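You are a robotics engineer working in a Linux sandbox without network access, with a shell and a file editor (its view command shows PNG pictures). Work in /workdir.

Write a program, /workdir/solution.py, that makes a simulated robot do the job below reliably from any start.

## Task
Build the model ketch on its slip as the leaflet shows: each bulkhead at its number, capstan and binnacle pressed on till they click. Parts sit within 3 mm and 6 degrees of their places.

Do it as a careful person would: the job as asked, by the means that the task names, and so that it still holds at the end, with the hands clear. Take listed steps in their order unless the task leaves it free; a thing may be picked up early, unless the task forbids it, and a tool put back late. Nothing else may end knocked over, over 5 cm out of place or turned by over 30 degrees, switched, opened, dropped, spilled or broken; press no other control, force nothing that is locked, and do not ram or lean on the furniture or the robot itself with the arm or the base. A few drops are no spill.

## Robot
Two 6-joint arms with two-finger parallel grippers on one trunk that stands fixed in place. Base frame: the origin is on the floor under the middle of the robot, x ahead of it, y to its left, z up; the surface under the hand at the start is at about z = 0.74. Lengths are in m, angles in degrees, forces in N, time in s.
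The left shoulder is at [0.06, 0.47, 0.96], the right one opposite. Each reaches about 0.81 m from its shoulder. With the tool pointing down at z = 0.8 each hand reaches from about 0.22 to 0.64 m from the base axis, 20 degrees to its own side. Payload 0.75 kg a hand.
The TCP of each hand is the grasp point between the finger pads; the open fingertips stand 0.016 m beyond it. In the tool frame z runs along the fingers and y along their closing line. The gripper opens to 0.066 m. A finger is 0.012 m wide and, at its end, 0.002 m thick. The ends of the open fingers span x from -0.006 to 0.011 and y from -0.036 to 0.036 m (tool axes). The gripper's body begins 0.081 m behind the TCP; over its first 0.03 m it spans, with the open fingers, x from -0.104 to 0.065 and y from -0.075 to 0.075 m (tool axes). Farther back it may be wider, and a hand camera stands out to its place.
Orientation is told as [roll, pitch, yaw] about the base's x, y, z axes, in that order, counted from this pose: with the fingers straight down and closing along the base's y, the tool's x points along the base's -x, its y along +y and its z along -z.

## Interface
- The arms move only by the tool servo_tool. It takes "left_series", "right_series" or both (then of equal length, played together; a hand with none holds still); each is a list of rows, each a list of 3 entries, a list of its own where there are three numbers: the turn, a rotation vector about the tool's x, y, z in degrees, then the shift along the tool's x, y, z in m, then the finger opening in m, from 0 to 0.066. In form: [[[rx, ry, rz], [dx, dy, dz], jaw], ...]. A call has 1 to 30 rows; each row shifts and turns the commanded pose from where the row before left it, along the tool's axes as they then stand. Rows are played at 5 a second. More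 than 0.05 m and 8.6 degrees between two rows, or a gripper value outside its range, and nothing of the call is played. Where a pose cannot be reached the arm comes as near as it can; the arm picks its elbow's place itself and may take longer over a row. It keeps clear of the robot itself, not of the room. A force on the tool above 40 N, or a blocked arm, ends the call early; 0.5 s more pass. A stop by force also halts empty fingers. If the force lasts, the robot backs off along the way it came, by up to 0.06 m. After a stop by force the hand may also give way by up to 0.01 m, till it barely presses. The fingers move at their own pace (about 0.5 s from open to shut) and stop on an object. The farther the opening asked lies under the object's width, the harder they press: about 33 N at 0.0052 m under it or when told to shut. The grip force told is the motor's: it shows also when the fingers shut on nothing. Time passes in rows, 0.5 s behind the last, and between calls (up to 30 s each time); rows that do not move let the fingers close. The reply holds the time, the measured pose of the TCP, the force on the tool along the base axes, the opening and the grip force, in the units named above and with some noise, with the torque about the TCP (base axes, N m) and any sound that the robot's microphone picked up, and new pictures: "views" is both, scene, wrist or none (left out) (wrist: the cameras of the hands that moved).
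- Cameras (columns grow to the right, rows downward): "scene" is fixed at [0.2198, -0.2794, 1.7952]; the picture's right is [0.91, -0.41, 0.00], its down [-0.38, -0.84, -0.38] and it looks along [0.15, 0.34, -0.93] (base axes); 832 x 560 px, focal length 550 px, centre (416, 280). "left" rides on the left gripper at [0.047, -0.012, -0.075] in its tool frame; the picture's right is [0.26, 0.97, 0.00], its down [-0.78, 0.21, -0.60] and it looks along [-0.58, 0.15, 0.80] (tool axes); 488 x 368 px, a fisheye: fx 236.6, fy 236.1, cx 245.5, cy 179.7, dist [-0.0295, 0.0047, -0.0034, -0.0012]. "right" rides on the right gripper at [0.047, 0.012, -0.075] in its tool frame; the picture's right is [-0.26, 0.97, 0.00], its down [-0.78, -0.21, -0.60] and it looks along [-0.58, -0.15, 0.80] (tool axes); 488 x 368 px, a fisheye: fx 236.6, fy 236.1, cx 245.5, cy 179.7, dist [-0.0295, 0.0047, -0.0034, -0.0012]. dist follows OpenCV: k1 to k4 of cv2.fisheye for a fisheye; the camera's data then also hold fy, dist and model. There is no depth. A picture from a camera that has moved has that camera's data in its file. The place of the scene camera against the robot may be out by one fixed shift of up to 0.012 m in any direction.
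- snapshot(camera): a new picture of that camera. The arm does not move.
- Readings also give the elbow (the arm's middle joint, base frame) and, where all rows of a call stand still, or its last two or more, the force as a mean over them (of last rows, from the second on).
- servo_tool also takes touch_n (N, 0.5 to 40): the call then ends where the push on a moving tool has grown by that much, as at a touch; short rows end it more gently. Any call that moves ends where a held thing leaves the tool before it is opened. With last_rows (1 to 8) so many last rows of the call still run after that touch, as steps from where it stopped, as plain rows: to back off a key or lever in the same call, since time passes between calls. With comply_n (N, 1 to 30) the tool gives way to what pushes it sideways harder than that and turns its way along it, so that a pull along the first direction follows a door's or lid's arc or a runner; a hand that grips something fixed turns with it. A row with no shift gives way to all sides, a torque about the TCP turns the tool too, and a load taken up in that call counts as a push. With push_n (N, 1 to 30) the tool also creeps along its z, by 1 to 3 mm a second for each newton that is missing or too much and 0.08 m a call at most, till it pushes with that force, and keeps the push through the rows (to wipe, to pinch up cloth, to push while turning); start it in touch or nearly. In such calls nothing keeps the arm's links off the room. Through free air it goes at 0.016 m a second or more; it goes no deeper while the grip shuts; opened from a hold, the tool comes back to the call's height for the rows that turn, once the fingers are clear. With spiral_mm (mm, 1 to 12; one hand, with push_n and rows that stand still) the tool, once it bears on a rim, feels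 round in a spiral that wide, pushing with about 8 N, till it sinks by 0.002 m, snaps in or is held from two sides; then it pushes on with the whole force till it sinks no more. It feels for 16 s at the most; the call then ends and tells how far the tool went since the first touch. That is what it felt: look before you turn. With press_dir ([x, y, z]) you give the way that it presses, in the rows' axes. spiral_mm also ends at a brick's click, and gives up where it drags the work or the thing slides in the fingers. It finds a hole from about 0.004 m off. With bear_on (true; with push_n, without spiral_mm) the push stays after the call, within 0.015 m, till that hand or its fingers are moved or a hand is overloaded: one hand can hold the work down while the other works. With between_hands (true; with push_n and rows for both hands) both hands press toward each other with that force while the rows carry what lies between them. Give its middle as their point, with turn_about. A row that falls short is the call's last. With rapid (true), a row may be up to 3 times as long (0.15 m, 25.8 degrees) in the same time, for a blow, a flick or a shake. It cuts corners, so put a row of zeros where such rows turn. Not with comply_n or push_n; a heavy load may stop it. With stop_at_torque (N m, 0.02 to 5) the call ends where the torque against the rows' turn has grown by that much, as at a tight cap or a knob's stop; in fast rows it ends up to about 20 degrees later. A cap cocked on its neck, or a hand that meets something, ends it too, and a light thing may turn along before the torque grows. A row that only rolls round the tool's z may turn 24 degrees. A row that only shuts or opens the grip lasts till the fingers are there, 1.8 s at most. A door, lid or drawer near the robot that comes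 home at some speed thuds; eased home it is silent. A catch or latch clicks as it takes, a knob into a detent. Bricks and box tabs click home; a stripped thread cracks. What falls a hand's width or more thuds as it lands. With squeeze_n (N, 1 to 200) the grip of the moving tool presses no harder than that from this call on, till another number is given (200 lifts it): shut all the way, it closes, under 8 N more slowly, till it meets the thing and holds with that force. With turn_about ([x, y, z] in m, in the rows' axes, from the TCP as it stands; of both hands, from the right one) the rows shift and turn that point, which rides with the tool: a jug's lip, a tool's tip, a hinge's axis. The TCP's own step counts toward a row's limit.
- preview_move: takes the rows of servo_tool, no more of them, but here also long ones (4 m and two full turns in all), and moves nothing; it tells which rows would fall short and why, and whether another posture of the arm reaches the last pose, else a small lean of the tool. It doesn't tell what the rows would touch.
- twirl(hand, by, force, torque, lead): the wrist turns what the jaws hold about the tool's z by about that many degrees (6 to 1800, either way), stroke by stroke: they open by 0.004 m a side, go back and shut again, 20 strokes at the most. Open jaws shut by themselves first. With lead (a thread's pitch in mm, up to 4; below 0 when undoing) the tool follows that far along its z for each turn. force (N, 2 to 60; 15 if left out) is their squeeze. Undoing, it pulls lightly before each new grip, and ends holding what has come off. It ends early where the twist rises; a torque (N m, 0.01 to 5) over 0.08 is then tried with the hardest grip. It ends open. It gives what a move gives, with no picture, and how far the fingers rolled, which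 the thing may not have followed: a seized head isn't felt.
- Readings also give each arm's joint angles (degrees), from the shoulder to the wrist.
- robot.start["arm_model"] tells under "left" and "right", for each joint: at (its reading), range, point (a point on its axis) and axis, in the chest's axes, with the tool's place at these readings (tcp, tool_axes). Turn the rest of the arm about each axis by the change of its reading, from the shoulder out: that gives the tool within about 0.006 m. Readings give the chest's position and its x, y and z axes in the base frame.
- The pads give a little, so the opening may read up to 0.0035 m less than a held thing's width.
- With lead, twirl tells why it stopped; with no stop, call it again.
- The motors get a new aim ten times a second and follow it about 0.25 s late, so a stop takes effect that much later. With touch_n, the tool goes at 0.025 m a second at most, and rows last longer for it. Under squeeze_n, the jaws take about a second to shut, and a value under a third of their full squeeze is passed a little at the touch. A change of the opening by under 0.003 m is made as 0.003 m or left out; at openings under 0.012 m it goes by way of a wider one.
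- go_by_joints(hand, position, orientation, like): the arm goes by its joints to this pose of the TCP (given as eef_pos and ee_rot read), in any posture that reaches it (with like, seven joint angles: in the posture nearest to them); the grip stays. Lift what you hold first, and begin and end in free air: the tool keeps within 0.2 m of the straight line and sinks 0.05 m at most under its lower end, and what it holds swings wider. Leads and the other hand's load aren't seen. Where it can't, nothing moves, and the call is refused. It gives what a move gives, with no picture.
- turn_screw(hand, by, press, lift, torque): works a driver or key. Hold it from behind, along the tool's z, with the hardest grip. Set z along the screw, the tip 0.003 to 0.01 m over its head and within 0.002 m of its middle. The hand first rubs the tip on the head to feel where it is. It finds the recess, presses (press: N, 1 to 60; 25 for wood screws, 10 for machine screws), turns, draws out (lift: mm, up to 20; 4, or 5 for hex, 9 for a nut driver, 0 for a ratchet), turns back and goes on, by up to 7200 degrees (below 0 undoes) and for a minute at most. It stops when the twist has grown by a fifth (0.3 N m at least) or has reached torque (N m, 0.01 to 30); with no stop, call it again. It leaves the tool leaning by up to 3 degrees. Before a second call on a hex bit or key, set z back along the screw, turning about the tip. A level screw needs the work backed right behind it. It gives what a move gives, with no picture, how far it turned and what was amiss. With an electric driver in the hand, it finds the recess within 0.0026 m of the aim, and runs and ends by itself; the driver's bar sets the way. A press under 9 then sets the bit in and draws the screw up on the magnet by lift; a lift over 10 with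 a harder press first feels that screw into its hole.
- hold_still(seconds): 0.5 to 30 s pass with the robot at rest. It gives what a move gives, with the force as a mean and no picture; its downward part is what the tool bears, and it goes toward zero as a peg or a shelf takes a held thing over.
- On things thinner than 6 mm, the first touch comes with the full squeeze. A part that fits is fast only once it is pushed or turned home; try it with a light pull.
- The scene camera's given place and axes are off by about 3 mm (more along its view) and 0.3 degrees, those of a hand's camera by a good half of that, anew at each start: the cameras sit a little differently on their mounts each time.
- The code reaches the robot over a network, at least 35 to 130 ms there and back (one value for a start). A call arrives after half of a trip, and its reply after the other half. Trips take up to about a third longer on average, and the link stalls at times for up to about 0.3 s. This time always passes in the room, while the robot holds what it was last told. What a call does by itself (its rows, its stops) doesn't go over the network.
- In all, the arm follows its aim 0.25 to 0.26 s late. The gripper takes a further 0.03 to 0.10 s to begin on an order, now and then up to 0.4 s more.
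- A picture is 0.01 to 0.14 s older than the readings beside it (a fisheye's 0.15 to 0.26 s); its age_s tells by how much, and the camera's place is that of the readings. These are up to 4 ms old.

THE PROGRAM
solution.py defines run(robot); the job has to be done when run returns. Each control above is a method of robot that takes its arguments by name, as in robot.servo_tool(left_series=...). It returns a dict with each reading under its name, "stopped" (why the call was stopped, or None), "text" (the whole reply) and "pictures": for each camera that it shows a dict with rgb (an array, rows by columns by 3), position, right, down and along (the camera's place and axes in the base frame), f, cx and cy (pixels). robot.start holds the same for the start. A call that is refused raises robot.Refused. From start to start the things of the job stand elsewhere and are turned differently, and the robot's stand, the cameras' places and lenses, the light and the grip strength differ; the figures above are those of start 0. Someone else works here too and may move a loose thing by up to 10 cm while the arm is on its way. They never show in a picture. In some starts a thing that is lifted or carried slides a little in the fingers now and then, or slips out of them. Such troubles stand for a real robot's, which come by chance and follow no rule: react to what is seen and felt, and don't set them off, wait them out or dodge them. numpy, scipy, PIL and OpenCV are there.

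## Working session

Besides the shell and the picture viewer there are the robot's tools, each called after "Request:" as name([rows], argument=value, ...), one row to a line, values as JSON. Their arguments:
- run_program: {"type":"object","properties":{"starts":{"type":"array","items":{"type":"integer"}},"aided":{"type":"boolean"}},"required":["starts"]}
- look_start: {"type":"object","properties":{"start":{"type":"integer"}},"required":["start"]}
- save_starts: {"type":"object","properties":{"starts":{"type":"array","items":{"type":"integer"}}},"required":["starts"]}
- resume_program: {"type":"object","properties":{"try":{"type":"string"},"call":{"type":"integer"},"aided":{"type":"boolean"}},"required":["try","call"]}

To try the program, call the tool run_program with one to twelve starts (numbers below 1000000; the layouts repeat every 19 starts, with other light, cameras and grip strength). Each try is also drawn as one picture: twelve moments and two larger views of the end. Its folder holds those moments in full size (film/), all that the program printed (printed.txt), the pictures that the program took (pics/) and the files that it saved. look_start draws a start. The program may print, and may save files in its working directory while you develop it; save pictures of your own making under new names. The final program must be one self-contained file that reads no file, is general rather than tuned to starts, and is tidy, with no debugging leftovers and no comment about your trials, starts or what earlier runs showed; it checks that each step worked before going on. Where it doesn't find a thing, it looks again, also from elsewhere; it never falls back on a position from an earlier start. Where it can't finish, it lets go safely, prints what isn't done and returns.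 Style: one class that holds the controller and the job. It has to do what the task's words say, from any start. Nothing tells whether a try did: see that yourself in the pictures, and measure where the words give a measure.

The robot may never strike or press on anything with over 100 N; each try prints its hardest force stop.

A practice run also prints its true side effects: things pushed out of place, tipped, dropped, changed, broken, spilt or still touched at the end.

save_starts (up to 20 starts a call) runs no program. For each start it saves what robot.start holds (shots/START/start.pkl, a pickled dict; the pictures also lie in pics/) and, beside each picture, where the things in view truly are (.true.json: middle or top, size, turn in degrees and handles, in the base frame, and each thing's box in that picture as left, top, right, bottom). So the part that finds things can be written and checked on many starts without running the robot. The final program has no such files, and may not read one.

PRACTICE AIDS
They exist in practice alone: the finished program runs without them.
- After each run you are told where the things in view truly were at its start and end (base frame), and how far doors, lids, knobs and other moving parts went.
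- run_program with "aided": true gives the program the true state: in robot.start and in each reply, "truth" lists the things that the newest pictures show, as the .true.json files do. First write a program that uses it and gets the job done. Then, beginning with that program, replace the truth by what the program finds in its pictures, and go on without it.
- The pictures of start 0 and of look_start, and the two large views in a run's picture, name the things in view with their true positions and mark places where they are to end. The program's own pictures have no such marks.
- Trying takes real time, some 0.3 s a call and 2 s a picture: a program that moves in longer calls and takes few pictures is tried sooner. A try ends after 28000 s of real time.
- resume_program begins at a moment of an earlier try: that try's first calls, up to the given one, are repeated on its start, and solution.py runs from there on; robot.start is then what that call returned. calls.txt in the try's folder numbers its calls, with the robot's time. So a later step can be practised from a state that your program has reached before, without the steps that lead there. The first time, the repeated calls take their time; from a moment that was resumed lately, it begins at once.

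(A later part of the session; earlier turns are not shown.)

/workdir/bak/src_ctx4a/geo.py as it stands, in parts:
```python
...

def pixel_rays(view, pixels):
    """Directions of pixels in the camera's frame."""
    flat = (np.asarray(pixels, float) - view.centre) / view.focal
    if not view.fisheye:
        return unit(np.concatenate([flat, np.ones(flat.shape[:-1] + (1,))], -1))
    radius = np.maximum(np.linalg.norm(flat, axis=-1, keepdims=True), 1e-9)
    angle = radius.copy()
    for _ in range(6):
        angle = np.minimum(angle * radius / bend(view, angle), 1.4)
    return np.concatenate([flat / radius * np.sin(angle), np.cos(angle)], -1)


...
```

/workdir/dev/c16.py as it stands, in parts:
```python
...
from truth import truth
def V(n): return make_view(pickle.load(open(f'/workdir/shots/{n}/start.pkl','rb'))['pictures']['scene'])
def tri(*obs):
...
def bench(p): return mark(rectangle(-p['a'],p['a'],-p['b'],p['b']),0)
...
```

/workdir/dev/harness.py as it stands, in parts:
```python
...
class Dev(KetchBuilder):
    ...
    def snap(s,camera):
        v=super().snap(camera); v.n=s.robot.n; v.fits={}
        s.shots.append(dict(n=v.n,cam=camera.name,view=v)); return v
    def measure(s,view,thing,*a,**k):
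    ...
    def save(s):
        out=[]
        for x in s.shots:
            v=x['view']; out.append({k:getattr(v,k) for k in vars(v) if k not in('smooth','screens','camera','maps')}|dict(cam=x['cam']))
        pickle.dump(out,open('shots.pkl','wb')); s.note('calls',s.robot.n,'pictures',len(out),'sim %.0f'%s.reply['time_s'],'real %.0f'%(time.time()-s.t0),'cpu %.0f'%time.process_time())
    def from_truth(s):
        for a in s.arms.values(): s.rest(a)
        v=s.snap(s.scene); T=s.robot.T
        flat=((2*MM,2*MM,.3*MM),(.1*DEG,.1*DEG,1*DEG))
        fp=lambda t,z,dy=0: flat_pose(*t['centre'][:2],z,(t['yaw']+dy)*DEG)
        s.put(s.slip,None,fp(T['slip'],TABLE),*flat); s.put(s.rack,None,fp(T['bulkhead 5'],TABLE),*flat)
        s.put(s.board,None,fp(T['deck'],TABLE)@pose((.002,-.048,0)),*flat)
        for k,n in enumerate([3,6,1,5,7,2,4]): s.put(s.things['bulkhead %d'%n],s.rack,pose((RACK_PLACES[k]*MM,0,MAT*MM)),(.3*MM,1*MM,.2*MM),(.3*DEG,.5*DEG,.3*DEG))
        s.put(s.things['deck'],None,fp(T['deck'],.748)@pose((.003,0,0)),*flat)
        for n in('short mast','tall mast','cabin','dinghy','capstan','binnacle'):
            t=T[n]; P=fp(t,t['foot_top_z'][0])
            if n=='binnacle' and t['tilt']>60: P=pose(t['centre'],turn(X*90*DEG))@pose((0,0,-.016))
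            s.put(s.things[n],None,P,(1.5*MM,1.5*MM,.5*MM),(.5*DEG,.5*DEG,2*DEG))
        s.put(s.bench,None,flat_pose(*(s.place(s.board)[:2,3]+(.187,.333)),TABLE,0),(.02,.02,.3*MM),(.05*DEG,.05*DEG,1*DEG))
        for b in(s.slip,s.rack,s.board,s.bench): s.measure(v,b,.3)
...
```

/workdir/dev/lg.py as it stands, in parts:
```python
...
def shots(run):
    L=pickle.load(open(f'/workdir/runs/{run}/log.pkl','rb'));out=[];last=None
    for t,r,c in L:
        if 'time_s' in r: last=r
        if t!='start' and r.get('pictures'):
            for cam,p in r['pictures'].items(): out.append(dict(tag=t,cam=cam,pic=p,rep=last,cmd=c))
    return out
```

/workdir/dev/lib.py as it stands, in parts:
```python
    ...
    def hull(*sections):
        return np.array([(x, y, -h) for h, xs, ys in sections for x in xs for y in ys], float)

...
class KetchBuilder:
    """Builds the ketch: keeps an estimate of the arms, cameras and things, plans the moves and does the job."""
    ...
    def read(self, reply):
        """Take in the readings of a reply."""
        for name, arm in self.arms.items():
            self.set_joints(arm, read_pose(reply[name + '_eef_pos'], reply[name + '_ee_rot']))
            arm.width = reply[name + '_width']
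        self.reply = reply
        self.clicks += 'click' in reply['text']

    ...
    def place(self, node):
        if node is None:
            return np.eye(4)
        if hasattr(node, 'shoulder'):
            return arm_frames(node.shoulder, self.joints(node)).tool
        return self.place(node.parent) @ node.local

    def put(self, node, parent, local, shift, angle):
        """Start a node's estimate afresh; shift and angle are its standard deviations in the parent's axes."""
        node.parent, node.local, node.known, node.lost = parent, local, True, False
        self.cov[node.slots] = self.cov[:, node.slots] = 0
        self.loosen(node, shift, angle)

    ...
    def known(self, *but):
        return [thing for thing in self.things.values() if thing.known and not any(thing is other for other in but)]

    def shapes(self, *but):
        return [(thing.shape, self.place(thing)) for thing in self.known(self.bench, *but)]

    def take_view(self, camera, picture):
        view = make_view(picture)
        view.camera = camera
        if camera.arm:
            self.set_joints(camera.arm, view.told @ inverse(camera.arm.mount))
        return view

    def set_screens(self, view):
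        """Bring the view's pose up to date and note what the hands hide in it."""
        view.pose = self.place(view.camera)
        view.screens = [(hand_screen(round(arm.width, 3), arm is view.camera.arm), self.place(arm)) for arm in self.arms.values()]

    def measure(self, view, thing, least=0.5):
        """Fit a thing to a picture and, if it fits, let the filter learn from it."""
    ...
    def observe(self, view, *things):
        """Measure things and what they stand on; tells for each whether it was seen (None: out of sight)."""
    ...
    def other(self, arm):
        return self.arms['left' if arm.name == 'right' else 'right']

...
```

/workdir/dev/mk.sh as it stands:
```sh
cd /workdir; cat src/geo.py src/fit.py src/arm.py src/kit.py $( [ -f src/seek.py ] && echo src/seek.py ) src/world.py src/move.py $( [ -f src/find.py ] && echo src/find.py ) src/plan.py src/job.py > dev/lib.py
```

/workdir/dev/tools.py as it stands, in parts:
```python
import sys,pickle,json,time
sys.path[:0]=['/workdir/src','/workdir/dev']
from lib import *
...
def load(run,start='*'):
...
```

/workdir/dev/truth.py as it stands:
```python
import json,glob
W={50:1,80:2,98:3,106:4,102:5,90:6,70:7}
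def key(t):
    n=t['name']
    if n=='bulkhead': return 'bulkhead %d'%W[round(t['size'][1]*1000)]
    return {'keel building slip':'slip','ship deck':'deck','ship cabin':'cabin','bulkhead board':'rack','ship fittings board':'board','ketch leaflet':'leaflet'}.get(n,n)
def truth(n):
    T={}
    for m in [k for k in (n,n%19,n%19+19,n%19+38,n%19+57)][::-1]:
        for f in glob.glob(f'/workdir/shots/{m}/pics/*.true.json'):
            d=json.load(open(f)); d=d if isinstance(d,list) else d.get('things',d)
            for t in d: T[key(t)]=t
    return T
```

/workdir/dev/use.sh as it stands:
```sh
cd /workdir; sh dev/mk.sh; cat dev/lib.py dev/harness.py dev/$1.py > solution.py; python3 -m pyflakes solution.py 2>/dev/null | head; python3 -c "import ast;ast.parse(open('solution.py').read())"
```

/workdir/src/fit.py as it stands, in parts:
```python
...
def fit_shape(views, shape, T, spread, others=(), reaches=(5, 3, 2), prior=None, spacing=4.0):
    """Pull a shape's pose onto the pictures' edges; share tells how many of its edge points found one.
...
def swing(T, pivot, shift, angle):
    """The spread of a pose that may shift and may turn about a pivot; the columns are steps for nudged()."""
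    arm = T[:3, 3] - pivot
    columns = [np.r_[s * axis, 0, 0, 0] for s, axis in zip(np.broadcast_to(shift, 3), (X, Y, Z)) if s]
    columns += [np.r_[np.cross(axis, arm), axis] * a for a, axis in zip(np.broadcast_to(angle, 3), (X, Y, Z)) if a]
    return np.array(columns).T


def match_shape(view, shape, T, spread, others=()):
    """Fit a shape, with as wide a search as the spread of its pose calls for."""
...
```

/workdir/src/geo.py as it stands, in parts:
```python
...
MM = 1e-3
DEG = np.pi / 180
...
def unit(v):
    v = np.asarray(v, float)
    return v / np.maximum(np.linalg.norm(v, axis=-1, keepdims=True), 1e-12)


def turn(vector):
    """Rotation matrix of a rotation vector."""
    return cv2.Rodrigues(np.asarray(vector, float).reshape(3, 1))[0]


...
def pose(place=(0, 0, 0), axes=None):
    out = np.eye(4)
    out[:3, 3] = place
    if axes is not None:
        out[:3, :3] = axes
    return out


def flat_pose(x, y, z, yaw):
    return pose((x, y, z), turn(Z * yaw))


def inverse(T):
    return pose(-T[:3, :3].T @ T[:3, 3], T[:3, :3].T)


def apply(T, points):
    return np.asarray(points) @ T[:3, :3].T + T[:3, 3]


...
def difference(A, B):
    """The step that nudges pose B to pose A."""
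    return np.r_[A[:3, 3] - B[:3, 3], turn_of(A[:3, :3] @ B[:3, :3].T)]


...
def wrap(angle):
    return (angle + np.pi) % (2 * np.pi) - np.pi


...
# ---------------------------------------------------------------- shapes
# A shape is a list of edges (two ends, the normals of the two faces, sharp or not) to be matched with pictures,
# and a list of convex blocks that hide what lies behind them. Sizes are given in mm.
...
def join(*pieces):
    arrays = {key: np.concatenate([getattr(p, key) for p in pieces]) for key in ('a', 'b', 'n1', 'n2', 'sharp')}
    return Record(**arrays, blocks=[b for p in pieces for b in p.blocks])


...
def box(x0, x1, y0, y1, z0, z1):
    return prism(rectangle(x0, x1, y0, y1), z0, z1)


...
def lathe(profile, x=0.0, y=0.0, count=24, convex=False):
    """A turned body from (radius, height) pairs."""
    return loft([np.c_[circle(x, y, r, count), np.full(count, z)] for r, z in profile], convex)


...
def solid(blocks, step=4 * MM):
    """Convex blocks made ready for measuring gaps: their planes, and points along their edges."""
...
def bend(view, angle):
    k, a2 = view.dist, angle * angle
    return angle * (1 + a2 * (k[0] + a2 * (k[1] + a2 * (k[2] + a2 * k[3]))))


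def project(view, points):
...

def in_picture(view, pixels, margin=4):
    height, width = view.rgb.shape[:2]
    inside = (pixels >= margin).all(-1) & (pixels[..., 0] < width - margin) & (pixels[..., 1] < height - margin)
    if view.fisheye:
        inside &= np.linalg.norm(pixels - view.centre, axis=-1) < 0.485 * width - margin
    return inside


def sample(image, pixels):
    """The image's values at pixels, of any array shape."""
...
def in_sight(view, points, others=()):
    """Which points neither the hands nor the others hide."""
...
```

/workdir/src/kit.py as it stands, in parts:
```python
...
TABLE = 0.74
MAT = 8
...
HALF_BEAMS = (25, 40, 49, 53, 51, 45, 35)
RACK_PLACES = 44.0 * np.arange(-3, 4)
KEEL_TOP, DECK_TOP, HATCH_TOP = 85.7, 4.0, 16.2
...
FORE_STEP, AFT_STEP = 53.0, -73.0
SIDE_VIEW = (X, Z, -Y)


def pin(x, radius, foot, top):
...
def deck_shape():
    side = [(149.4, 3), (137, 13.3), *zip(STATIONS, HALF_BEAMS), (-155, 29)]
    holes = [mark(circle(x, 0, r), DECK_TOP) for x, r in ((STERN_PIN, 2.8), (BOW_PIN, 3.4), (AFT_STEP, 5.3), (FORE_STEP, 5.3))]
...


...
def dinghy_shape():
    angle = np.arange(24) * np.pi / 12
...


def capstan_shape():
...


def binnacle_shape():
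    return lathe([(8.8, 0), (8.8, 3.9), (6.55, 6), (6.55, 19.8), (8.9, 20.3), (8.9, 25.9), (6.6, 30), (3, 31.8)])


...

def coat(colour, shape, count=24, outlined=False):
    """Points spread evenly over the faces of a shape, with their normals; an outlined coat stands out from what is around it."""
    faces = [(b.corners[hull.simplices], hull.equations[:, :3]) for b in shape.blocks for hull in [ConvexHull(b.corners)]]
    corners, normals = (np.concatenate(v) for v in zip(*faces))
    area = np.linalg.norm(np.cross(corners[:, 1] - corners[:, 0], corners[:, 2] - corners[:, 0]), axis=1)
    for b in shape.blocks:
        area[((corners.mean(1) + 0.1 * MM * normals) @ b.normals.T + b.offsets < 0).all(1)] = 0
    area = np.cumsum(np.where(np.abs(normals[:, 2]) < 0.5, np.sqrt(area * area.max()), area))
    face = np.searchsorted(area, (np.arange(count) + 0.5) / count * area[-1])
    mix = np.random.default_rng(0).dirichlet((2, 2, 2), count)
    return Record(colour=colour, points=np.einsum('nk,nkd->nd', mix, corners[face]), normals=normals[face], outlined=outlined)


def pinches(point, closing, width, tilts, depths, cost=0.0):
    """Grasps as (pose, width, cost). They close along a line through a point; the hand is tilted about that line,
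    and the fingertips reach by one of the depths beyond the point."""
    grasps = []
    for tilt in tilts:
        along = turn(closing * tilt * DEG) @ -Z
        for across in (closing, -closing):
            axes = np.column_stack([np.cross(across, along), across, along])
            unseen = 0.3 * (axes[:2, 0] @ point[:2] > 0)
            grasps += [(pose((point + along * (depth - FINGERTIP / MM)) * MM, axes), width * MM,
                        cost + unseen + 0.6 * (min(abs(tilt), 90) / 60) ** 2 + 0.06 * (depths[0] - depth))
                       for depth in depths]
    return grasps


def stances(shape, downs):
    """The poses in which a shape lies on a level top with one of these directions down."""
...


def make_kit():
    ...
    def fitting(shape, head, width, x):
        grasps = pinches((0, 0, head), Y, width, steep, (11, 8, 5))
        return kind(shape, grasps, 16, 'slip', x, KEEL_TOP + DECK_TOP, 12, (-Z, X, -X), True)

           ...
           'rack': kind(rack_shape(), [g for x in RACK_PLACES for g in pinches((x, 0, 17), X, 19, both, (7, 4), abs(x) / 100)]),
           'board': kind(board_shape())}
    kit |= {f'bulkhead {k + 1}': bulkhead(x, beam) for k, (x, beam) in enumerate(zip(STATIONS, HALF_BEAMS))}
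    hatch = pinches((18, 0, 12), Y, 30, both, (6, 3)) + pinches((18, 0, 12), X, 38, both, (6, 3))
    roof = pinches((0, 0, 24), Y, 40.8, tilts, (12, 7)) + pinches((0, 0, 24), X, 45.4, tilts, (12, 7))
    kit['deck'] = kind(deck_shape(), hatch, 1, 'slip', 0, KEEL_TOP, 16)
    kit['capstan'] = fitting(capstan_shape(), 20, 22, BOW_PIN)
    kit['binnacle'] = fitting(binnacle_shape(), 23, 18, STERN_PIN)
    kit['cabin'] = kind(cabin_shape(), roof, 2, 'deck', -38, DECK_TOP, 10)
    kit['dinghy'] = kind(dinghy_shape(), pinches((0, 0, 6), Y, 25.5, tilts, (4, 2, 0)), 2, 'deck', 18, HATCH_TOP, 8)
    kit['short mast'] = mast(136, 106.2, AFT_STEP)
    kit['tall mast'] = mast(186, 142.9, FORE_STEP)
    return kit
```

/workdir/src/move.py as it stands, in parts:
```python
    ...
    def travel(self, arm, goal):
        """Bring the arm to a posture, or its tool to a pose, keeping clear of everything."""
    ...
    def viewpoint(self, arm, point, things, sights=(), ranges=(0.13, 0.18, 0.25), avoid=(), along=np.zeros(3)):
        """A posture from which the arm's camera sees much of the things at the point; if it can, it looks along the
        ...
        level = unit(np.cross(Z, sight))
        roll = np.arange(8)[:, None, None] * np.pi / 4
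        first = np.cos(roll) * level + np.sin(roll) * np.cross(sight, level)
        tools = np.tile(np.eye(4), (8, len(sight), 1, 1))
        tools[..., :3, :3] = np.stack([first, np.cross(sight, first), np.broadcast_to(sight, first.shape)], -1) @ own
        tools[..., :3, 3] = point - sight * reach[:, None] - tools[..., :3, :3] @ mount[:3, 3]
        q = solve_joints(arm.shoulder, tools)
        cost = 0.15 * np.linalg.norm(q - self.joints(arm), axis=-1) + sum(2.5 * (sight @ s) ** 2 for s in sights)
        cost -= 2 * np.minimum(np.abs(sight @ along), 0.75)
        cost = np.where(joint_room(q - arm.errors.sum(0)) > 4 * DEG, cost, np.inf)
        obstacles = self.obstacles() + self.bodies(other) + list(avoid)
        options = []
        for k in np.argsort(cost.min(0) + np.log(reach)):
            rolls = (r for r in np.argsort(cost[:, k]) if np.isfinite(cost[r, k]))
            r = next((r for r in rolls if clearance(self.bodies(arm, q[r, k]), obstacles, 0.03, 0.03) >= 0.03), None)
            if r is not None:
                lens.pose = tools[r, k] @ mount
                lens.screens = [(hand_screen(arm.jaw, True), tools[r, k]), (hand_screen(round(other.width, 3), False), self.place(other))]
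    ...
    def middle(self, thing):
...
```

```bash
cd /workdir && python3 - <<'E'
p='src/geo.py'; s=open(p).read()
s=s.replace('def in_picture','''def pixel_rays(view, pixels):
    """The lines of sight of pixels."""
    flat = (pixels - view.centre) / view.focal
    radius = np.maximum(np.linalg.norm(flat, axis=-1, keepdims=True), 1e-9)
    angle = np.arctan(radius)
    for _ in range(6 * view.fisheye):
        angle = np.minimum(angle * radius / bend(view, angle), 1.4)
    return np.concatenate([flat / radius * np.sin(angle), np.cos(angle)], -1) @ view.pose[:3, :3].T


def in_picture''')
open(p,'w').write(s)
p='src/kit.py'; s=open(p).read()
a=s.index('def coat('); b=s.index('def pinches(')
s=s[:a]+'''def coat(colour, shape, count=24, key=False, outlined=False):
    """Points of one colour, spread over a shape's faces. A key is a spot to search for; an outlined coat is not
    surrounded by its colour."""
    faces = [(b.corners[hull.simplices], hull.equations[:, :3]) for b in shape.blocks for hull in [ConvexHull(b.corners)]]
    corners, normals = (np.concatenate(v) for v in zip(*faces))
    area = np.linalg.norm(np.cross(corners[:, 1] - corners[:, 0], corners[:, 2] - corners[:, 0]), axis=1)
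    for b in shape.blocks:
        area[((corners.mean(1) + 0.1 * MM * normals) @ b.normals.T + b.offsets < 0).all(1)] = 0
    face = np.searchsorted(np.cumsum(area), (np.arange(count) + 0.5) / count * area.sum())
    points = np.einsum('nk,nkd->nd', np.random.default_rng(0).dirichlet((1, 1, 1), count), corners[face])
    corners = corners.reshape(-1, 3)
    corners = corners[ConvexHull(corners).vertices]
    return Record(colour=colour, points=points, normals=normals[face], corners=corners[::len(corners) // 50 + 1], key=key,
                  outlined=outlined, centre=(corners.min(0) + corners.max(0)) / 2, size=np.median(np.ptp(corners, axis=0)))


def make_coats():
    """The colours by which each thing is found."""
    def mat(x, y, *more):
        rim = [box(-x, x, side * (y - 9), side * y, 7, 8) for side in (-1, 1)] + [box(side * (x - 7), side * x, -y, y, 7, 8) for side in (-1, 1)]
        return [coat('mat', join(*rim), 120, True, True), *more]

    def mast(height, collar):
        return [coat('spar', lathe([(4.5, 0), (3.4, height)], count=8), 60, outlined=True),
                coat('white', lathe([(8.2, collar - 1.4), (8.2, collar + 1.4)], count=8), 16, True)]

    squares = [coat(colour, box(x - 11, x + 11, side * 25, side * 47, 15.9, 16), 12, colour in ('red', 'blue'))
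               for x, colour in zip(STATIONS, NUMBER_COLOURS) for side in (-1, 1)]
    coats = {'slip': squares + [coat('brown', box(side * 160, side * 188, -48, 48, 15.9, 16), 40) for side in (-1, 1)],
             'rack': mat(159.8, 79.7, coat('wood', join(*[box(x - 9, x + 9, -34, 34, 20, 20.4) for x in RACK_PLACES]), 40)),
             'board': mat(164.8, 109.7, coat('wood', box(72, 148, -81, -55, 29.9, 30))),
             'deck': [coat('mahogany', box(-0.8, 37.2, -15, 15, DECK_TOP, HATCH_TOP), 40, True, True),
                      coat('wood', Record(blocks=deck_shape().blocks[:1]), 120, outlined=True)],
             'capstan': [coat('iron', capstan_shape(), 80, True, True)],
             'binnacle': [coat('brass', binnacle_shape(), 80, True, True)],
             'cabin': [coat('white', box(-22.7, 22.7, -20.4, 20.4, 25.9, 26), 80, True, True),
                       coat('mahogany', box(-21, 21, -18.8, 18.8, 0, 22), 30, True)],
             'dinghy': [coat('white', Record(blocks=dinghy_shape().blocks[:1]), 80, True, True)],
             'short mast': mast(136, 106.2), 'tall mast': mast(186, 142.9)}
    for k, (colour, beam) in enumerate(zip(NUMBER_COLOURS, HALF_BEAMS)):
        legs = [box(-3.1, 3.1, side * 5, side * 0.5 * beam, 14, 26) for side in (-1, 1)]
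        wings = [box(-3.1, 3.1, side * 14, side * 0.9 * beam, 36, 48) for side in (-1, 1)]
        coats[f'bulkhead {k + 1}'] = [coat(colour, box(-3.1, 3.1, -12, 12, 27.7, 50), 48, True, True), coat('wood', join(*legs, *wings), 30)]
    return coats


'''+s[b:]
s=s.replace("SIDE_VIEW = (X, Z, -Y)\n","SIDE_VIEW = (X, Z, -Y)\nNUMBER_COLOURS = ('red', 'orange', 'yellow', 'green', 'blue', 'purple', 'white')\n")
s=s.replace("    return kit\n","    coats = make_coats()\n    return {name: dict(fields, coats=coats.get(name, ())) for name, fields in kit.items()}\n")
s=s.replace("(-Z, X, -X), True)","(-Z, X, -X, Z), True)")
s=s.replace("'deck', -38, DECK_TOP, 10)","'deck', -38, DECK_TOP, 10, (-Z, X, Y, Z))")
s=s.replace("'deck', 18, HATCH_TOP, 8)","'deck', 18, HATCH_TOP, 8, (-Z, Z))")
open(p,'w').write(s)
E
cat > src/seek.py <<'E'


# ---------------------------------------------------------------- finding things by their colours
# A colour is given against the bench's wood, in logarithms: red less green, blue less green, and brightness.

PALETTE = {'wood': (0.02, -0.05, 0.0), 'mat': (-0.43, 0.1, -0.5), 'brown': (0.2, -0.08, -0.2), 'mahogany': (0.26, 0.06, -0.7),
           'iron': (-0.12, 0.25, -0.8), 'brass': (0.1, -0.55, -0.4), 'spar': (0.2, -0.3, -0.35), 'white': (-0.11, 0.2, 0.35),
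           'red': (0.77, 0.11, -0.45), 'orange': (0.34, -0.46, -0.3), 'yellow': (0.01, -0.8, -0.25),
           'green': (-0.69, -0.31, -0.6), 'blue': (-0.65, 0.58, -0.35), 'purple': (0.16, 0.76, -0.35)}


def grid_points(*axes):
    return np.stack(np.meshgrid(*axes, indexing='ij'), -1).reshape(-1, len(axes))


def balance(view):
    """Express a picture's colours against the wood in it, and note where it shows nothing but the hands."""
    pixels = project(view, grid_points(np.arange(0.25, 0.65, 0.01), np.arange(-0.6, 0.6, 0.01), [TABLE]))
    shades = np.log(sample(view.smooth, pixels[in_picture(view, pixels)]) + 10)
    red, green, blue = shades.T
    wood = shades[(0 < red - green) & (red - green < 0.3) & (0.08 < green - blue) & (green - blue < 0.6) & (green > 4)]
    tones = np.log(view.smooth + 10) - (np.median(wood, 0) if len(wood) > 20 else np.log([170, 148, 115]))
    view.tones = np.dstack([tones[..., 0] - tones[..., 1], tones[..., 2] - tones[..., 1], tones.mean(2)]).astype(np.float32)
    height, width = view.rgb.shape[:2]
    pixels = grid_points(np.arange(1.5, height, 4), np.arange(1.5, width, 4))[:, ::-1]
    far = view.pose[:3, 3] + pixel_rays(view, pixels) * (0.2 if view.fisheye else 1.1)
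    free = (in_picture(view, pixels, 2) & in_sight(view, far)).reshape(height // 4, width // 4)
    view.free = cv2.resize(free.astype(np.float32), (width, height))


def colour_map(view, colour):
    """How much each pixel looks like a colour of the palette."""
    if colour not in view.maps:
        if not hasattr(view, 'tones'):
            balance(view)
        miss = view.tones - np.float32(PALETTE[colour])
        width = 0.06 + 0.25 * np.hypot(*PALETTE[colour][:2])
        miss = (miss[..., 0] ** 2 + miss[..., 1] ** 2) / width ** 2 + (np.maximum(np.abs(miss[..., 2]) - 0.3, 0) / 0.2) ** 2
        view.maps[colour] = (np.exp(-miss / 2) * view.free + 0.25 * (1 - view.free)).astype(np.float32)
    return view.maps[colour]


def spots(views, key, points, taken, count):
    """Those of the points where the pictures best show a spot of the key's colour and size; taken are coats of
    other things, as arrays of corners."""
    score = 0
    for view in views:
        shown = colour_map(view, key.colour) * view.free
        for corners in taken:
            outline = cv2.convexHull(np.clip(project(view, corners), -1e4, 1e4).astype(np.int32))
            cv2.polylines(cv2.fillConvexPoly(shown, outline, 0), [outline], True, 0, 5)
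        width = 0.3 * key.size * view.focal[0] / np.linalg.norm(points.mean(0) - view.pose[:3, 3])
        shown = cv2.GaussianBlur(shown, (0, 0), width) - cv2.GaussianBlur(shown, (0, 0), 2.5 * width)
        pixels = project(view, points)
        score = score + np.sqrt(np.maximum(sample(shown, pixels), 0) * in_picture(view, pixels))
    found = []
    while len(found) < count and score.max() > 0.1:
        found.append(points[score.argmax()])
        score = score * (np.linalg.norm(points - found[-1], axis=1) > 0.6 * key.size)
    return found


def coat_scores(views, coats, poses):
    """How well the pictures' colours agree with a thing at each of the poses; at most 1."""
    axes, origins = poses[:, :3, :3], poses[:, None, :3, 3]
    angles = np.arange(12) * np.pi / 6
    total = weights = 1e-6
    for view, coat in ((view, coat) for view in views for coat in coats):
        def shown(points):
            return sample(colour_map(view, coat.colour), project(view, points @ axes.transpose(0, 2, 1) + origins))

        sight = unit((view.pose[:3, 3] - origins) @ axes - coat.centre)
        facing = np.clip(3 * np.sum(coat.normals * sight, 2), 0, 1)
        score = np.sum(facing * shown(coat.points), 1) / (facing.sum(1) + 1e-6)
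        if coat.outlined:
            first = unit(np.cross(sight, (0.5, 0.6, 0.7)))
            ways = np.cos(angles)[:, None] * first + np.sin(angles)[:, None] * np.cross(sight, first)
            margin = 1.5 * MM + 0.04 * coat.size + 0.8 * np.linalg.norm(origins - view.pose[:3, 3], axis=2, keepdims=True) / view.focal[0]
            ring = coat.corners[np.argmax(ways @ coat.corners.T, 2)] + margin * ways
            score = score - shown(np.concatenate([ring, (ring + np.roll(ring, 1, 1)) / 2], 1)).mean(1)
        weight = np.minimum(facing.mean(1), 0.25) * (2 if coat.key else 1)
        total, weights = total + weight * score, weights + weight
    return total / weights


def climb(views, thing, poses, shift, angle, keep=20):
    """Take the poses whose colours agree best and improve them by random steps; gives them best first, with their scores."""
    random = np.random.default_rng(0)
    poses = poses[np.argsort(-coat_scores(views, thing.coats, poses))[:keep]]
    for scale in (1, 1, 0.6, 0.6, 0.35, 0.2):
        trials = np.repeat(poses, 24, 0)
        steps = random.normal(size=(len(trials), 2, 3)) * scale * (np.arange(len(trials)) % 24 > 0)[:, None, None]
        turned = Rotation.from_rotvec(steps[:, 1] * angle).as_matrix() @ trials[:, :3, :3]
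        trials[:, :3, 3] += steps[:, 0] * shift + (trials[:, :3, :3] - turned) @ thing.solid.centre
        trials[:, :3, :3] = turned
        scores = coat_scores(views, thing.coats, trials).reshape(-1, 24)
        poses, scores = trials[scores.argmax(1) + 24 * np.arange(len(scores))], scores.max(1)
    return poses[np.argsort(-scores)], np.sort(scores)[::-1]


def distinct(thing, poses, shift, angle):
    """The indices of the poses that are not like an earlier one."""
    kept = []
    for k, T in enumerate(poses):
        alike = (np.trace((T @ thing.turns)[:, :3, :3] @ poses[j, :3, :3].T, axis1=1, axis2=2).max() > 1 + 2 * np.cos(angle)
                 and np.linalg.norm(apply(T, thing.solid.centre) - apply(poses[j], thing.solid.centre)) < shift for j in kept)
        if not any(alike):
            kept.append(k)
    return kept


def poses_at(point, key, tips, count):
    """Poses that put a key's middle at the point, with the thing tipped in the given ways and turned in so many."""
    yaws = np.array([turn(Z * 2 * np.pi * k / count) for k in range(count)])
    return [pose(point - axes @ key.centre, axes) for tip in tips for axes in yaws @ tip]
E
cat > src/find.py <<'E'

    # ------------------------------------------------------------ finding things

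    def key_spots(self, views, thing, key, points, count):
        taken = [apply(self.place(other), c.corners) for other in self.known(thing) if not other.lost
                 for c in other.coats if c.colour == key.colour]
        return spots(views, key, points, taken, count)

    def bench_points(self, height):
        """Points at a height over that part of the bench where loose things can be."""
        points = grid_points(np.arange(0.15, 0.8, 0.004), np.arange(-0.62, 0.68, 0.004), [TABLE + height])
        if not self.bench.known:
            return points
        x, y, _ = apply(inverse(self.place(self.bench)), points).T
        return points[(-0.4 < x) & (x < 0.06) & (np.abs(y) < 0.595)]

    def choose(self, views, thing, poses, scores, shift, angle, count):
        """Fit a thing's edges from the likeliest poses; gives the fit whose edges and colours agree best."""
        fits, others = [], self.shapes(thing)
        for k in distinct(thing, poses, 3 * MM, 12 * DEG)[:count]:
            spread = swing(poses[k], apply(poses[k], thing.solid.centre), shift, angle)
            if len(views) == 1:
                fits.append(match_shape(views[0], thing.shape, poses[k], spread, others))
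            else:
                fits.append(fit_shape(views, thing.shape, poses[k], spread, others, (7, 5, 3, 2), spacing=2.5))
        for fit, score in zip(fits, coat_scores(views, thing.coats, np.array([fit.pose for fit in fits]))):
            fit.score = score
        return max(fits, key=lambda fit: fit.merit + fit.score)

    def find_base(self, view, thing):
        """Find a big thing that stands level, in the scene camera's picture."""
        level = MAT * MM * (thing.host is not None)
        poses = [T for key in thing.coats if key.key
                 for point in self.key_spots([view], thing, key, self.bench_points(level + key.centre[2]), 5)
                 for T in poses_at(point, key, [np.eye(3)], 48)]
        if poses:
            flat = np.array([1, 1, 0])
            poses, scores = climb([view], thing, np.array(poses), flat * (4 * MM + 0.07 * thing.coats[0].size), Z * 4 * DEG)
            fit = self.choose([view], thing, poses, scores, flat * 4 * MM, Z * 3 * DEG, 4)
            if fit.share > 0.45 and fit.score > 0.3:
                self.put(thing, None, fit.pose, (0.015, 0.015, 0.3 * MM + level / 2), (0.1 * DEG + level, 0.1 * DEG + level, 2 * DEG))
                self.measure(view, thing, 0.4)
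            return fit

    def likely_poses(self, view, part):
        """Where the scene camera's picture suggests that a part lies, the likeliest place first."""
        found = []
        for key in (key for key in part.coats if key.key):
            for point in self.key_spots([view], part, key, self.bench_points(0.018), 6):
                poses = np.array(poses_at(point, key, part.stances[:, :3, :3], 16))
                poses, scores = climb([view], part, poses, (3 * MM, 3 * MM, 0), Z * 10 * DEG, 4)
                found.append((scores[0], poses[0]))
        found.sort(key=lambda pair: -pair[0])
        return found
E
cat > dev/t1.py <<'E'
import sys; sys.path[:0]=['/workdir/dev']
from tools import *
from truth import truth
class R: Refused=KeyError
for n in map(int,sys.argv[1:]):
    R.start=pickle.load(open(f'/workdir/shots/{n}/start.pkl','rb')); K=KetchBuilder(R); T=truth(n); t=time.time()
    v=K.take_view(K.scene,R.start['pictures']['scene']); K.set_screens(v); out=[]
    for name,tn,off in(('slip','slip',(0,0)),('board','deck',(.002,-.048)),('rack','bulkhead 5',(0,0)),('deck','deck',(.003,0))):
        f=K.find_base(v,K.things[name]); G=flat_pose(*T[tn]['centre'][:2],0,T[tn]['yaw']*DEG)@pose((*off,0)); d=difference(f.pose,G)
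        out.append('%s%s %.2f/%.2f %.0fmm %.0fd'%('' if K.things[name].known else '!',name[:4],f.share,f.score,np.linalg.norm(d[:2])/MM,abs(wrap(d[5]*(2 if name=='rack' else 1)))/DEG))
    K.put(K.bench,None,flat_pose(*(K.place(K.board)[:2,3]+(.187,.333)),TABLE,0),(.02,.02,.3*MM),(.05*DEG,.05*DEG,1*DEG)); K.measure(v,K.bench)
    t1=time.time()-t
    for name in('cabin','dinghy','capstan','binnacle'):
        F=K.likely_poses(v,K.things[name]); e=[np.linalg.norm(apply(P,K.things[name].solid.centre)[:2]-T[name]['centre'][:2]) if name in T else 1 for s,P in F]
        k=next((i for i,x in enumerate(e) if x<.02),None)
        out.append('%s #%s %.2f/%.2f'%(name[:4],k,F[k][0] if k is not None else 0,max([s for (s,_),x in zip(F,e) if x>.02]+[0])))
    print(n,' | '.join(out),'%.0f+%.0fs'%(t1,time.time()-t-t1),flush=True)
E
sh dev/mk.sh; (python3 dev/t1.py 0 1 2 3 4 5 6 7 8 9 10 11 12 > /tmp/o1 2>&1 &  python3 dev/t1.py 13 14 15 16 17 18 19 20 21 24 38 43 62 1005 > /tmp/o2 2>&1; wait); cat /tmp/o1 /tmp/o2
```

```text
0 slip 0.89/0.68 6mm 0d | !boar 0.44/0.39 81mm 90d | !rack 0.26/0.32 699mm 176d | deck 0.97/0.64 3mm 0d | cabi #None 0.00/0.27 | ding #None 0.00/0.41 | caps #None 0.00/0.60 | binn #None 0.00/0.11 3+0s
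1 slip 0.84/0.58 7mm 0d | !boar 0.42/0.41 640mm 2d | !rack 0.15/0.33 57mm 151d | !deck 0.46/0.25 211mm 81d | cabi #None 0.00/0.19 | ding #None 0.00/0.30 | caps #None 0.00/0.43 | binn #None 0.00/0.02 3+0s
2 slip 0.90/0.43 2mm 0d | boar 0.46/0.55 134mm 180d | !rack 0.16/0.39 691mm 129d | deck 0.97/0.60 6mm 0d | cabi #3 0.48/0.54 | ding #None 0.00/0.70 | caps #0 0.69/0.40 | binn #2 0.51/0.53 3+0s
3 slip 0.89/0.65 4mm 0d | !boar 0.22/0.42 55mm 50d | !rack 0.34/0.38 695mm 158d | !deck 0.28/0.29 157mm 92d | cabi #None 0.00/0.30 | ding #None 0.00/0.44 | caps #None 0.00/0.60 | binn #None 0.00/0.09 2+0s
4 slip 0.83/0.65 12mm 1d | boar 0.65/0.46 665mm 4d | !rack 0.23/0.28 748mm 168d | !deck 0.34/0.29 267mm 61d | cabi #None 0.00/0.49 | ding #None 0.00/0.62 | caps #None 0.00/0.61 | binn #None 0.00/0.42 3+0s
5 slip 0.76/0.68 2mm 0d | boar 0.50/0.45 637mm 8d | !rack 0.34/0.36 686mm 164d | deck 0.94/0.47 7mm 0d | cabi #None 0.00/0.48 | ding #None 0.00/0.65 | caps #None 0.00/0.54 | binn #None 0.00/0.35 3+0s
6 slip 0.84/0.46 2mm 0d | !boar 0.20/0.42 719mm 179d | !rack 0.17/0.34 112mm 180d | !deck 0.30/0.33 222mm 20d | cabi #None 0.00/0.10 | ding #None 0.00/0.12 | caps #None 0.00/0.59 | binn #None 0.00/0.00 3+0s
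7 slip 0.86/0.54 7mm 0d | !boar 0.20/0.36 123mm 2d | !rack 0.22/0.31 90mm 161d | !deck 0.41/0.15 344mm 15d | cabi #None 0.00/0.37 | ding #None 0.00/0.63 | caps #None 0.00/0.53 | binn #None 0.00/0.00 2+0s
8 slip 0.84/0.61 2mm 0d | !boar 0.11/0.45 729mm 131d | !rack 0.32/0.32 695mm 170d | !deck 0.37/0.32 252mm 75d | cabi #None 0.00/0.40 | ding #None 0.00/0.43 | caps #None 0.00/0.45 | binn #None 0.00/0.00 2+0s
9 slip 0.89/0.50 7mm 0d | !boar 0.39/0.50 650mm 5d | !rack 0.22/0.32 687mm 62d | !deck 0.41/0.32 17mm 22d | cabi #None 0.00/0.32 | ding #None 0.00/0.50 | caps #None 0.00/0.44 | binn #None 0.00/0.12 2+0s
10 slip 0.78/0.64 3mm 0d | !boar 0.43/0.48 654mm 2d | !rack 0.27/0.41 726mm 124d | !deck 0.33/0.29 268mm 74d | cabi #None 0.00/0.39 | ding #None 0.00/0.59 | caps #None 0.00/0.54 | binn #None 0.00/0.00 3+0s
11 slip 0.83/0.64 6mm 0d | !boar 0.41/0.53 68mm 0d | !rack 0.34/0.33 662mm 46d | deck 0.75/0.38 7mm 0d | cabi #None 0.00/0.22 | ding #None 0.00/0.26 | caps #None 0.00/0.49 | binn #None 0.00/0.00 3+0s
12 slip 0.85/0.58 11mm 0d | boar 0.55/0.53 631mm 4d | !rack 0.23/0.36 578mm 132d | deck 0.45/0.33 238mm 76d | cabi #None 0.00/0.44 | ding #None 0.00/0.62 | caps #None 0.00/0.57 | binn #None 0.00/0.41 3+0s
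13 slip 0.88/0.65 6mm 0d | boar 0.51/0.54 607mm 8d | !rack 0.41/0.34 655mm 164d | !deck 0.24/0.33 194mm 141d | cabi #None 0.00/0.56 | ding #None 0.00/0.54 | caps #None 0.00/0.72 | binn #None 0.00/0.45 3+0s
14 slip 0.77/0.58 3mm 0d | !boar 0.14/0.42 116mm 56d | !rack 0.24/0.42 623mm 1d | deck 0.94/0.62 7mm 0d | cabi #None 0.00/0.38 | ding #None 0.00/0.54 | caps #None 0.00/0.55 | binn #None 0.00/0.00 3+0s
15 slip 0.88/0.69 5mm 0d | !boar 0.14/0.41 656mm 143d | !rack 0.20/0.38 668mm 164d | deck 0.93/0.47 4mm 1d | cabi #None 0.00/0.17 | ding #None 0.00/0.16 | caps #None 0.00/0.54 | binn #None 0.00/0.00 3+0s
16 slip 0.89/0.63 6mm 1d | boar 0.47/0.46 70mm 90d | !rack 0.20/0.37 582mm 108d | deck 0.83/0.45 17mm 0d | cabi #2 0.47/0.50 | ding #0 0.81/0.65 | caps #None 0.00/0.61 | binn #None 0.00/0.56 3+0s
17 slip 0.89/0.65 7mm 0d | boar 0.47/0.43 128mm 0d | !rack 0.16/0.34 94mm 124d | !deck 0.32/0.31 163mm 156d | cabi #None 0.00/0.56 | ding #None 0.00/0.65 | caps #None 0.00/0.51 | binn #5 0.43/0.69 3+0s
18 slip 0.92/0.58 1mm 0d | !boar 0.20/0.39 791mm 153d | !rack 0.19/0.23 344mm 129d | !deck 0.24/0.33 285mm 4d | cabi #None 0.00/0.35 | ding #None 0.00/0.50 | caps #None 0.00/0.60 | binn #None 0.00/0.05 2+0s
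19 slip 0.74/0.37 8mm 0d | boar 0.61/0.51 49mm 0d | !rack 0.33/0.25 86mm 172d | !deck 0.90/0.30 8mm 0d | cabi #0 0.63/0.51 | ding #5 0.37/0.73 | caps #0 0.81/0.57 | binn #4 0.38/0.49 3+0s
20 slip 0.89/0.43 8mm 0d | boar 0.50/0.46 647mm 2d | !rack 0.22/0.35 169mm 163d | !deck 0.40/0.31 221mm 87d | cabi #None 0.00/0.43 | ding #None 0.00/0.63 | caps #None 0.00/0.57 | binn #None 0.00/0.44 2+0s
21 slip 0.86/0.47 9mm 1d | boar 0.56/0.56 91mm 0d | !rack 0.25/0.33 118mm 180d | deck 0.79/0.55 9mm 0d | cabi #2 0.48/0.49 | ding #1 0.68/0.69 | caps #0 0.72/0.58 | binn #1 0.57/0.60 3+0s
24 slip 0.84/0.72 6mm 0d | boar 0.58/0.44 635mm 8d | !rack 0.40/0.35 727mm 163d | deck 0.96/0.33 3mm 1d | cabi #None 0.00/0.51 | ding #None 0.00/0.65 | caps #None 0.00/0.62 | binn #None 0.00/0.44 3+0s
38 slip 0.85/0.63 3mm 0d | !boar 0.16/0.43 732mm 178d | !rack 0.22/0.35 736mm 144d | !deck 0.32/0.29 261mm 74d | cabi #None 0.00/0.43 | ding #None 0.00/0.49 | caps #None 0.00/0.46 | binn #None 0.00/0.00 3+0s
43 slip 0.80/0.68 7mm 0d | !boar 0.41/0.47 70mm 90d | !rack 0.34/0.31 686mm 164d | !deck 0.18/0.25 471mm 54d | cabi #None 0.00/0.41 | ding #None 0.00/0.64 | caps #None 0.00/0.52 | binn #None 0.00/0.00 3+0s
62 slip 0.79/0.79 9mm 0d | !boar 0.43/0.43 642mm 8d | !rack 0.36/0.33 681mm 163d | deck 0.96/0.45 9mm 0d | cabi #None 0.00/0.27 | ding #None 0.00/0.31 | caps #None 0.00/0.45 | binn #None 0.00/0.11 3+0s
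1005 slip 0.84/0.51 6mm 0d | boar 0.49/0.39 663mm 4d | !rack 0.32/0.24 672mm 15d | !deck 0.49/0.27 6mm 7d | cabi #None 0.00/0.42 | ding #None 0.00/0.67 | caps #None 0.00/0.57 | binn #None 0.00/0.40 3+0s
```

```bash
cd /workdir && python3 - <<'E'
p='src/move.py'; s=open(p).read()
s=s.replace("        cost -= 2 * np.minimum(np.abs(sight @ along), 0.75)\n","        cost -= 2 * np.minimum(np.abs(sight @ along), 0.75) + np.minimum(np.sin(rise), 0.7)\n")
open(p,'w').write(s)
p='dev/harness.py'; s=open(p).read()
s=s.replace("pickle.dump(out,open('shots.pkl','wb'));","pickle.dump(out,open('shots.pkl','wb')); pickle.dump(s.robot.T,open('truth.pkl','wb'));")
s=s.replace("('smooth','screens','camera','maps')","('smooth','screens','camera','maps','tones','free')")
s=s.replace("        s.shots.append(dict(n=v.n,cam=camera.name,view=v)); return v","        v.truth=dict(s.robot.T); s.shots.append(dict(n=v.n,cam=camera.name,view=v)); return v")
open(p,'w').write(s)
E
cat > dev/m3.py <<'E'
def views(d,arm,thing,extra=(),ranges=(.18,.25)):
    sights=[]
    for k in range(2):
        p=d.middle(thing); d.travel(arm,d.viewpoint(arm,p,[thing],sights,ranges=ranges)); sights.append(d.sight(arm.camera,p))
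        v=d.snap(arm.camera); v.target=thing.name; d.observe(v,*extra)
def main(d):
    L=d.arms['left']; R=d.arms['right']; t=d.things
    d.from_truth()
    views(d,R,d.slip,[d.slip])
    for n in('cabin','dinghy','capstan','binnacle'): views(d,R,t[n],[d.board],(.13,.18))
    views(d,L,d.rack,[d.rack])
E
sh dev/use.sh m3
```

```text
(no output)
```

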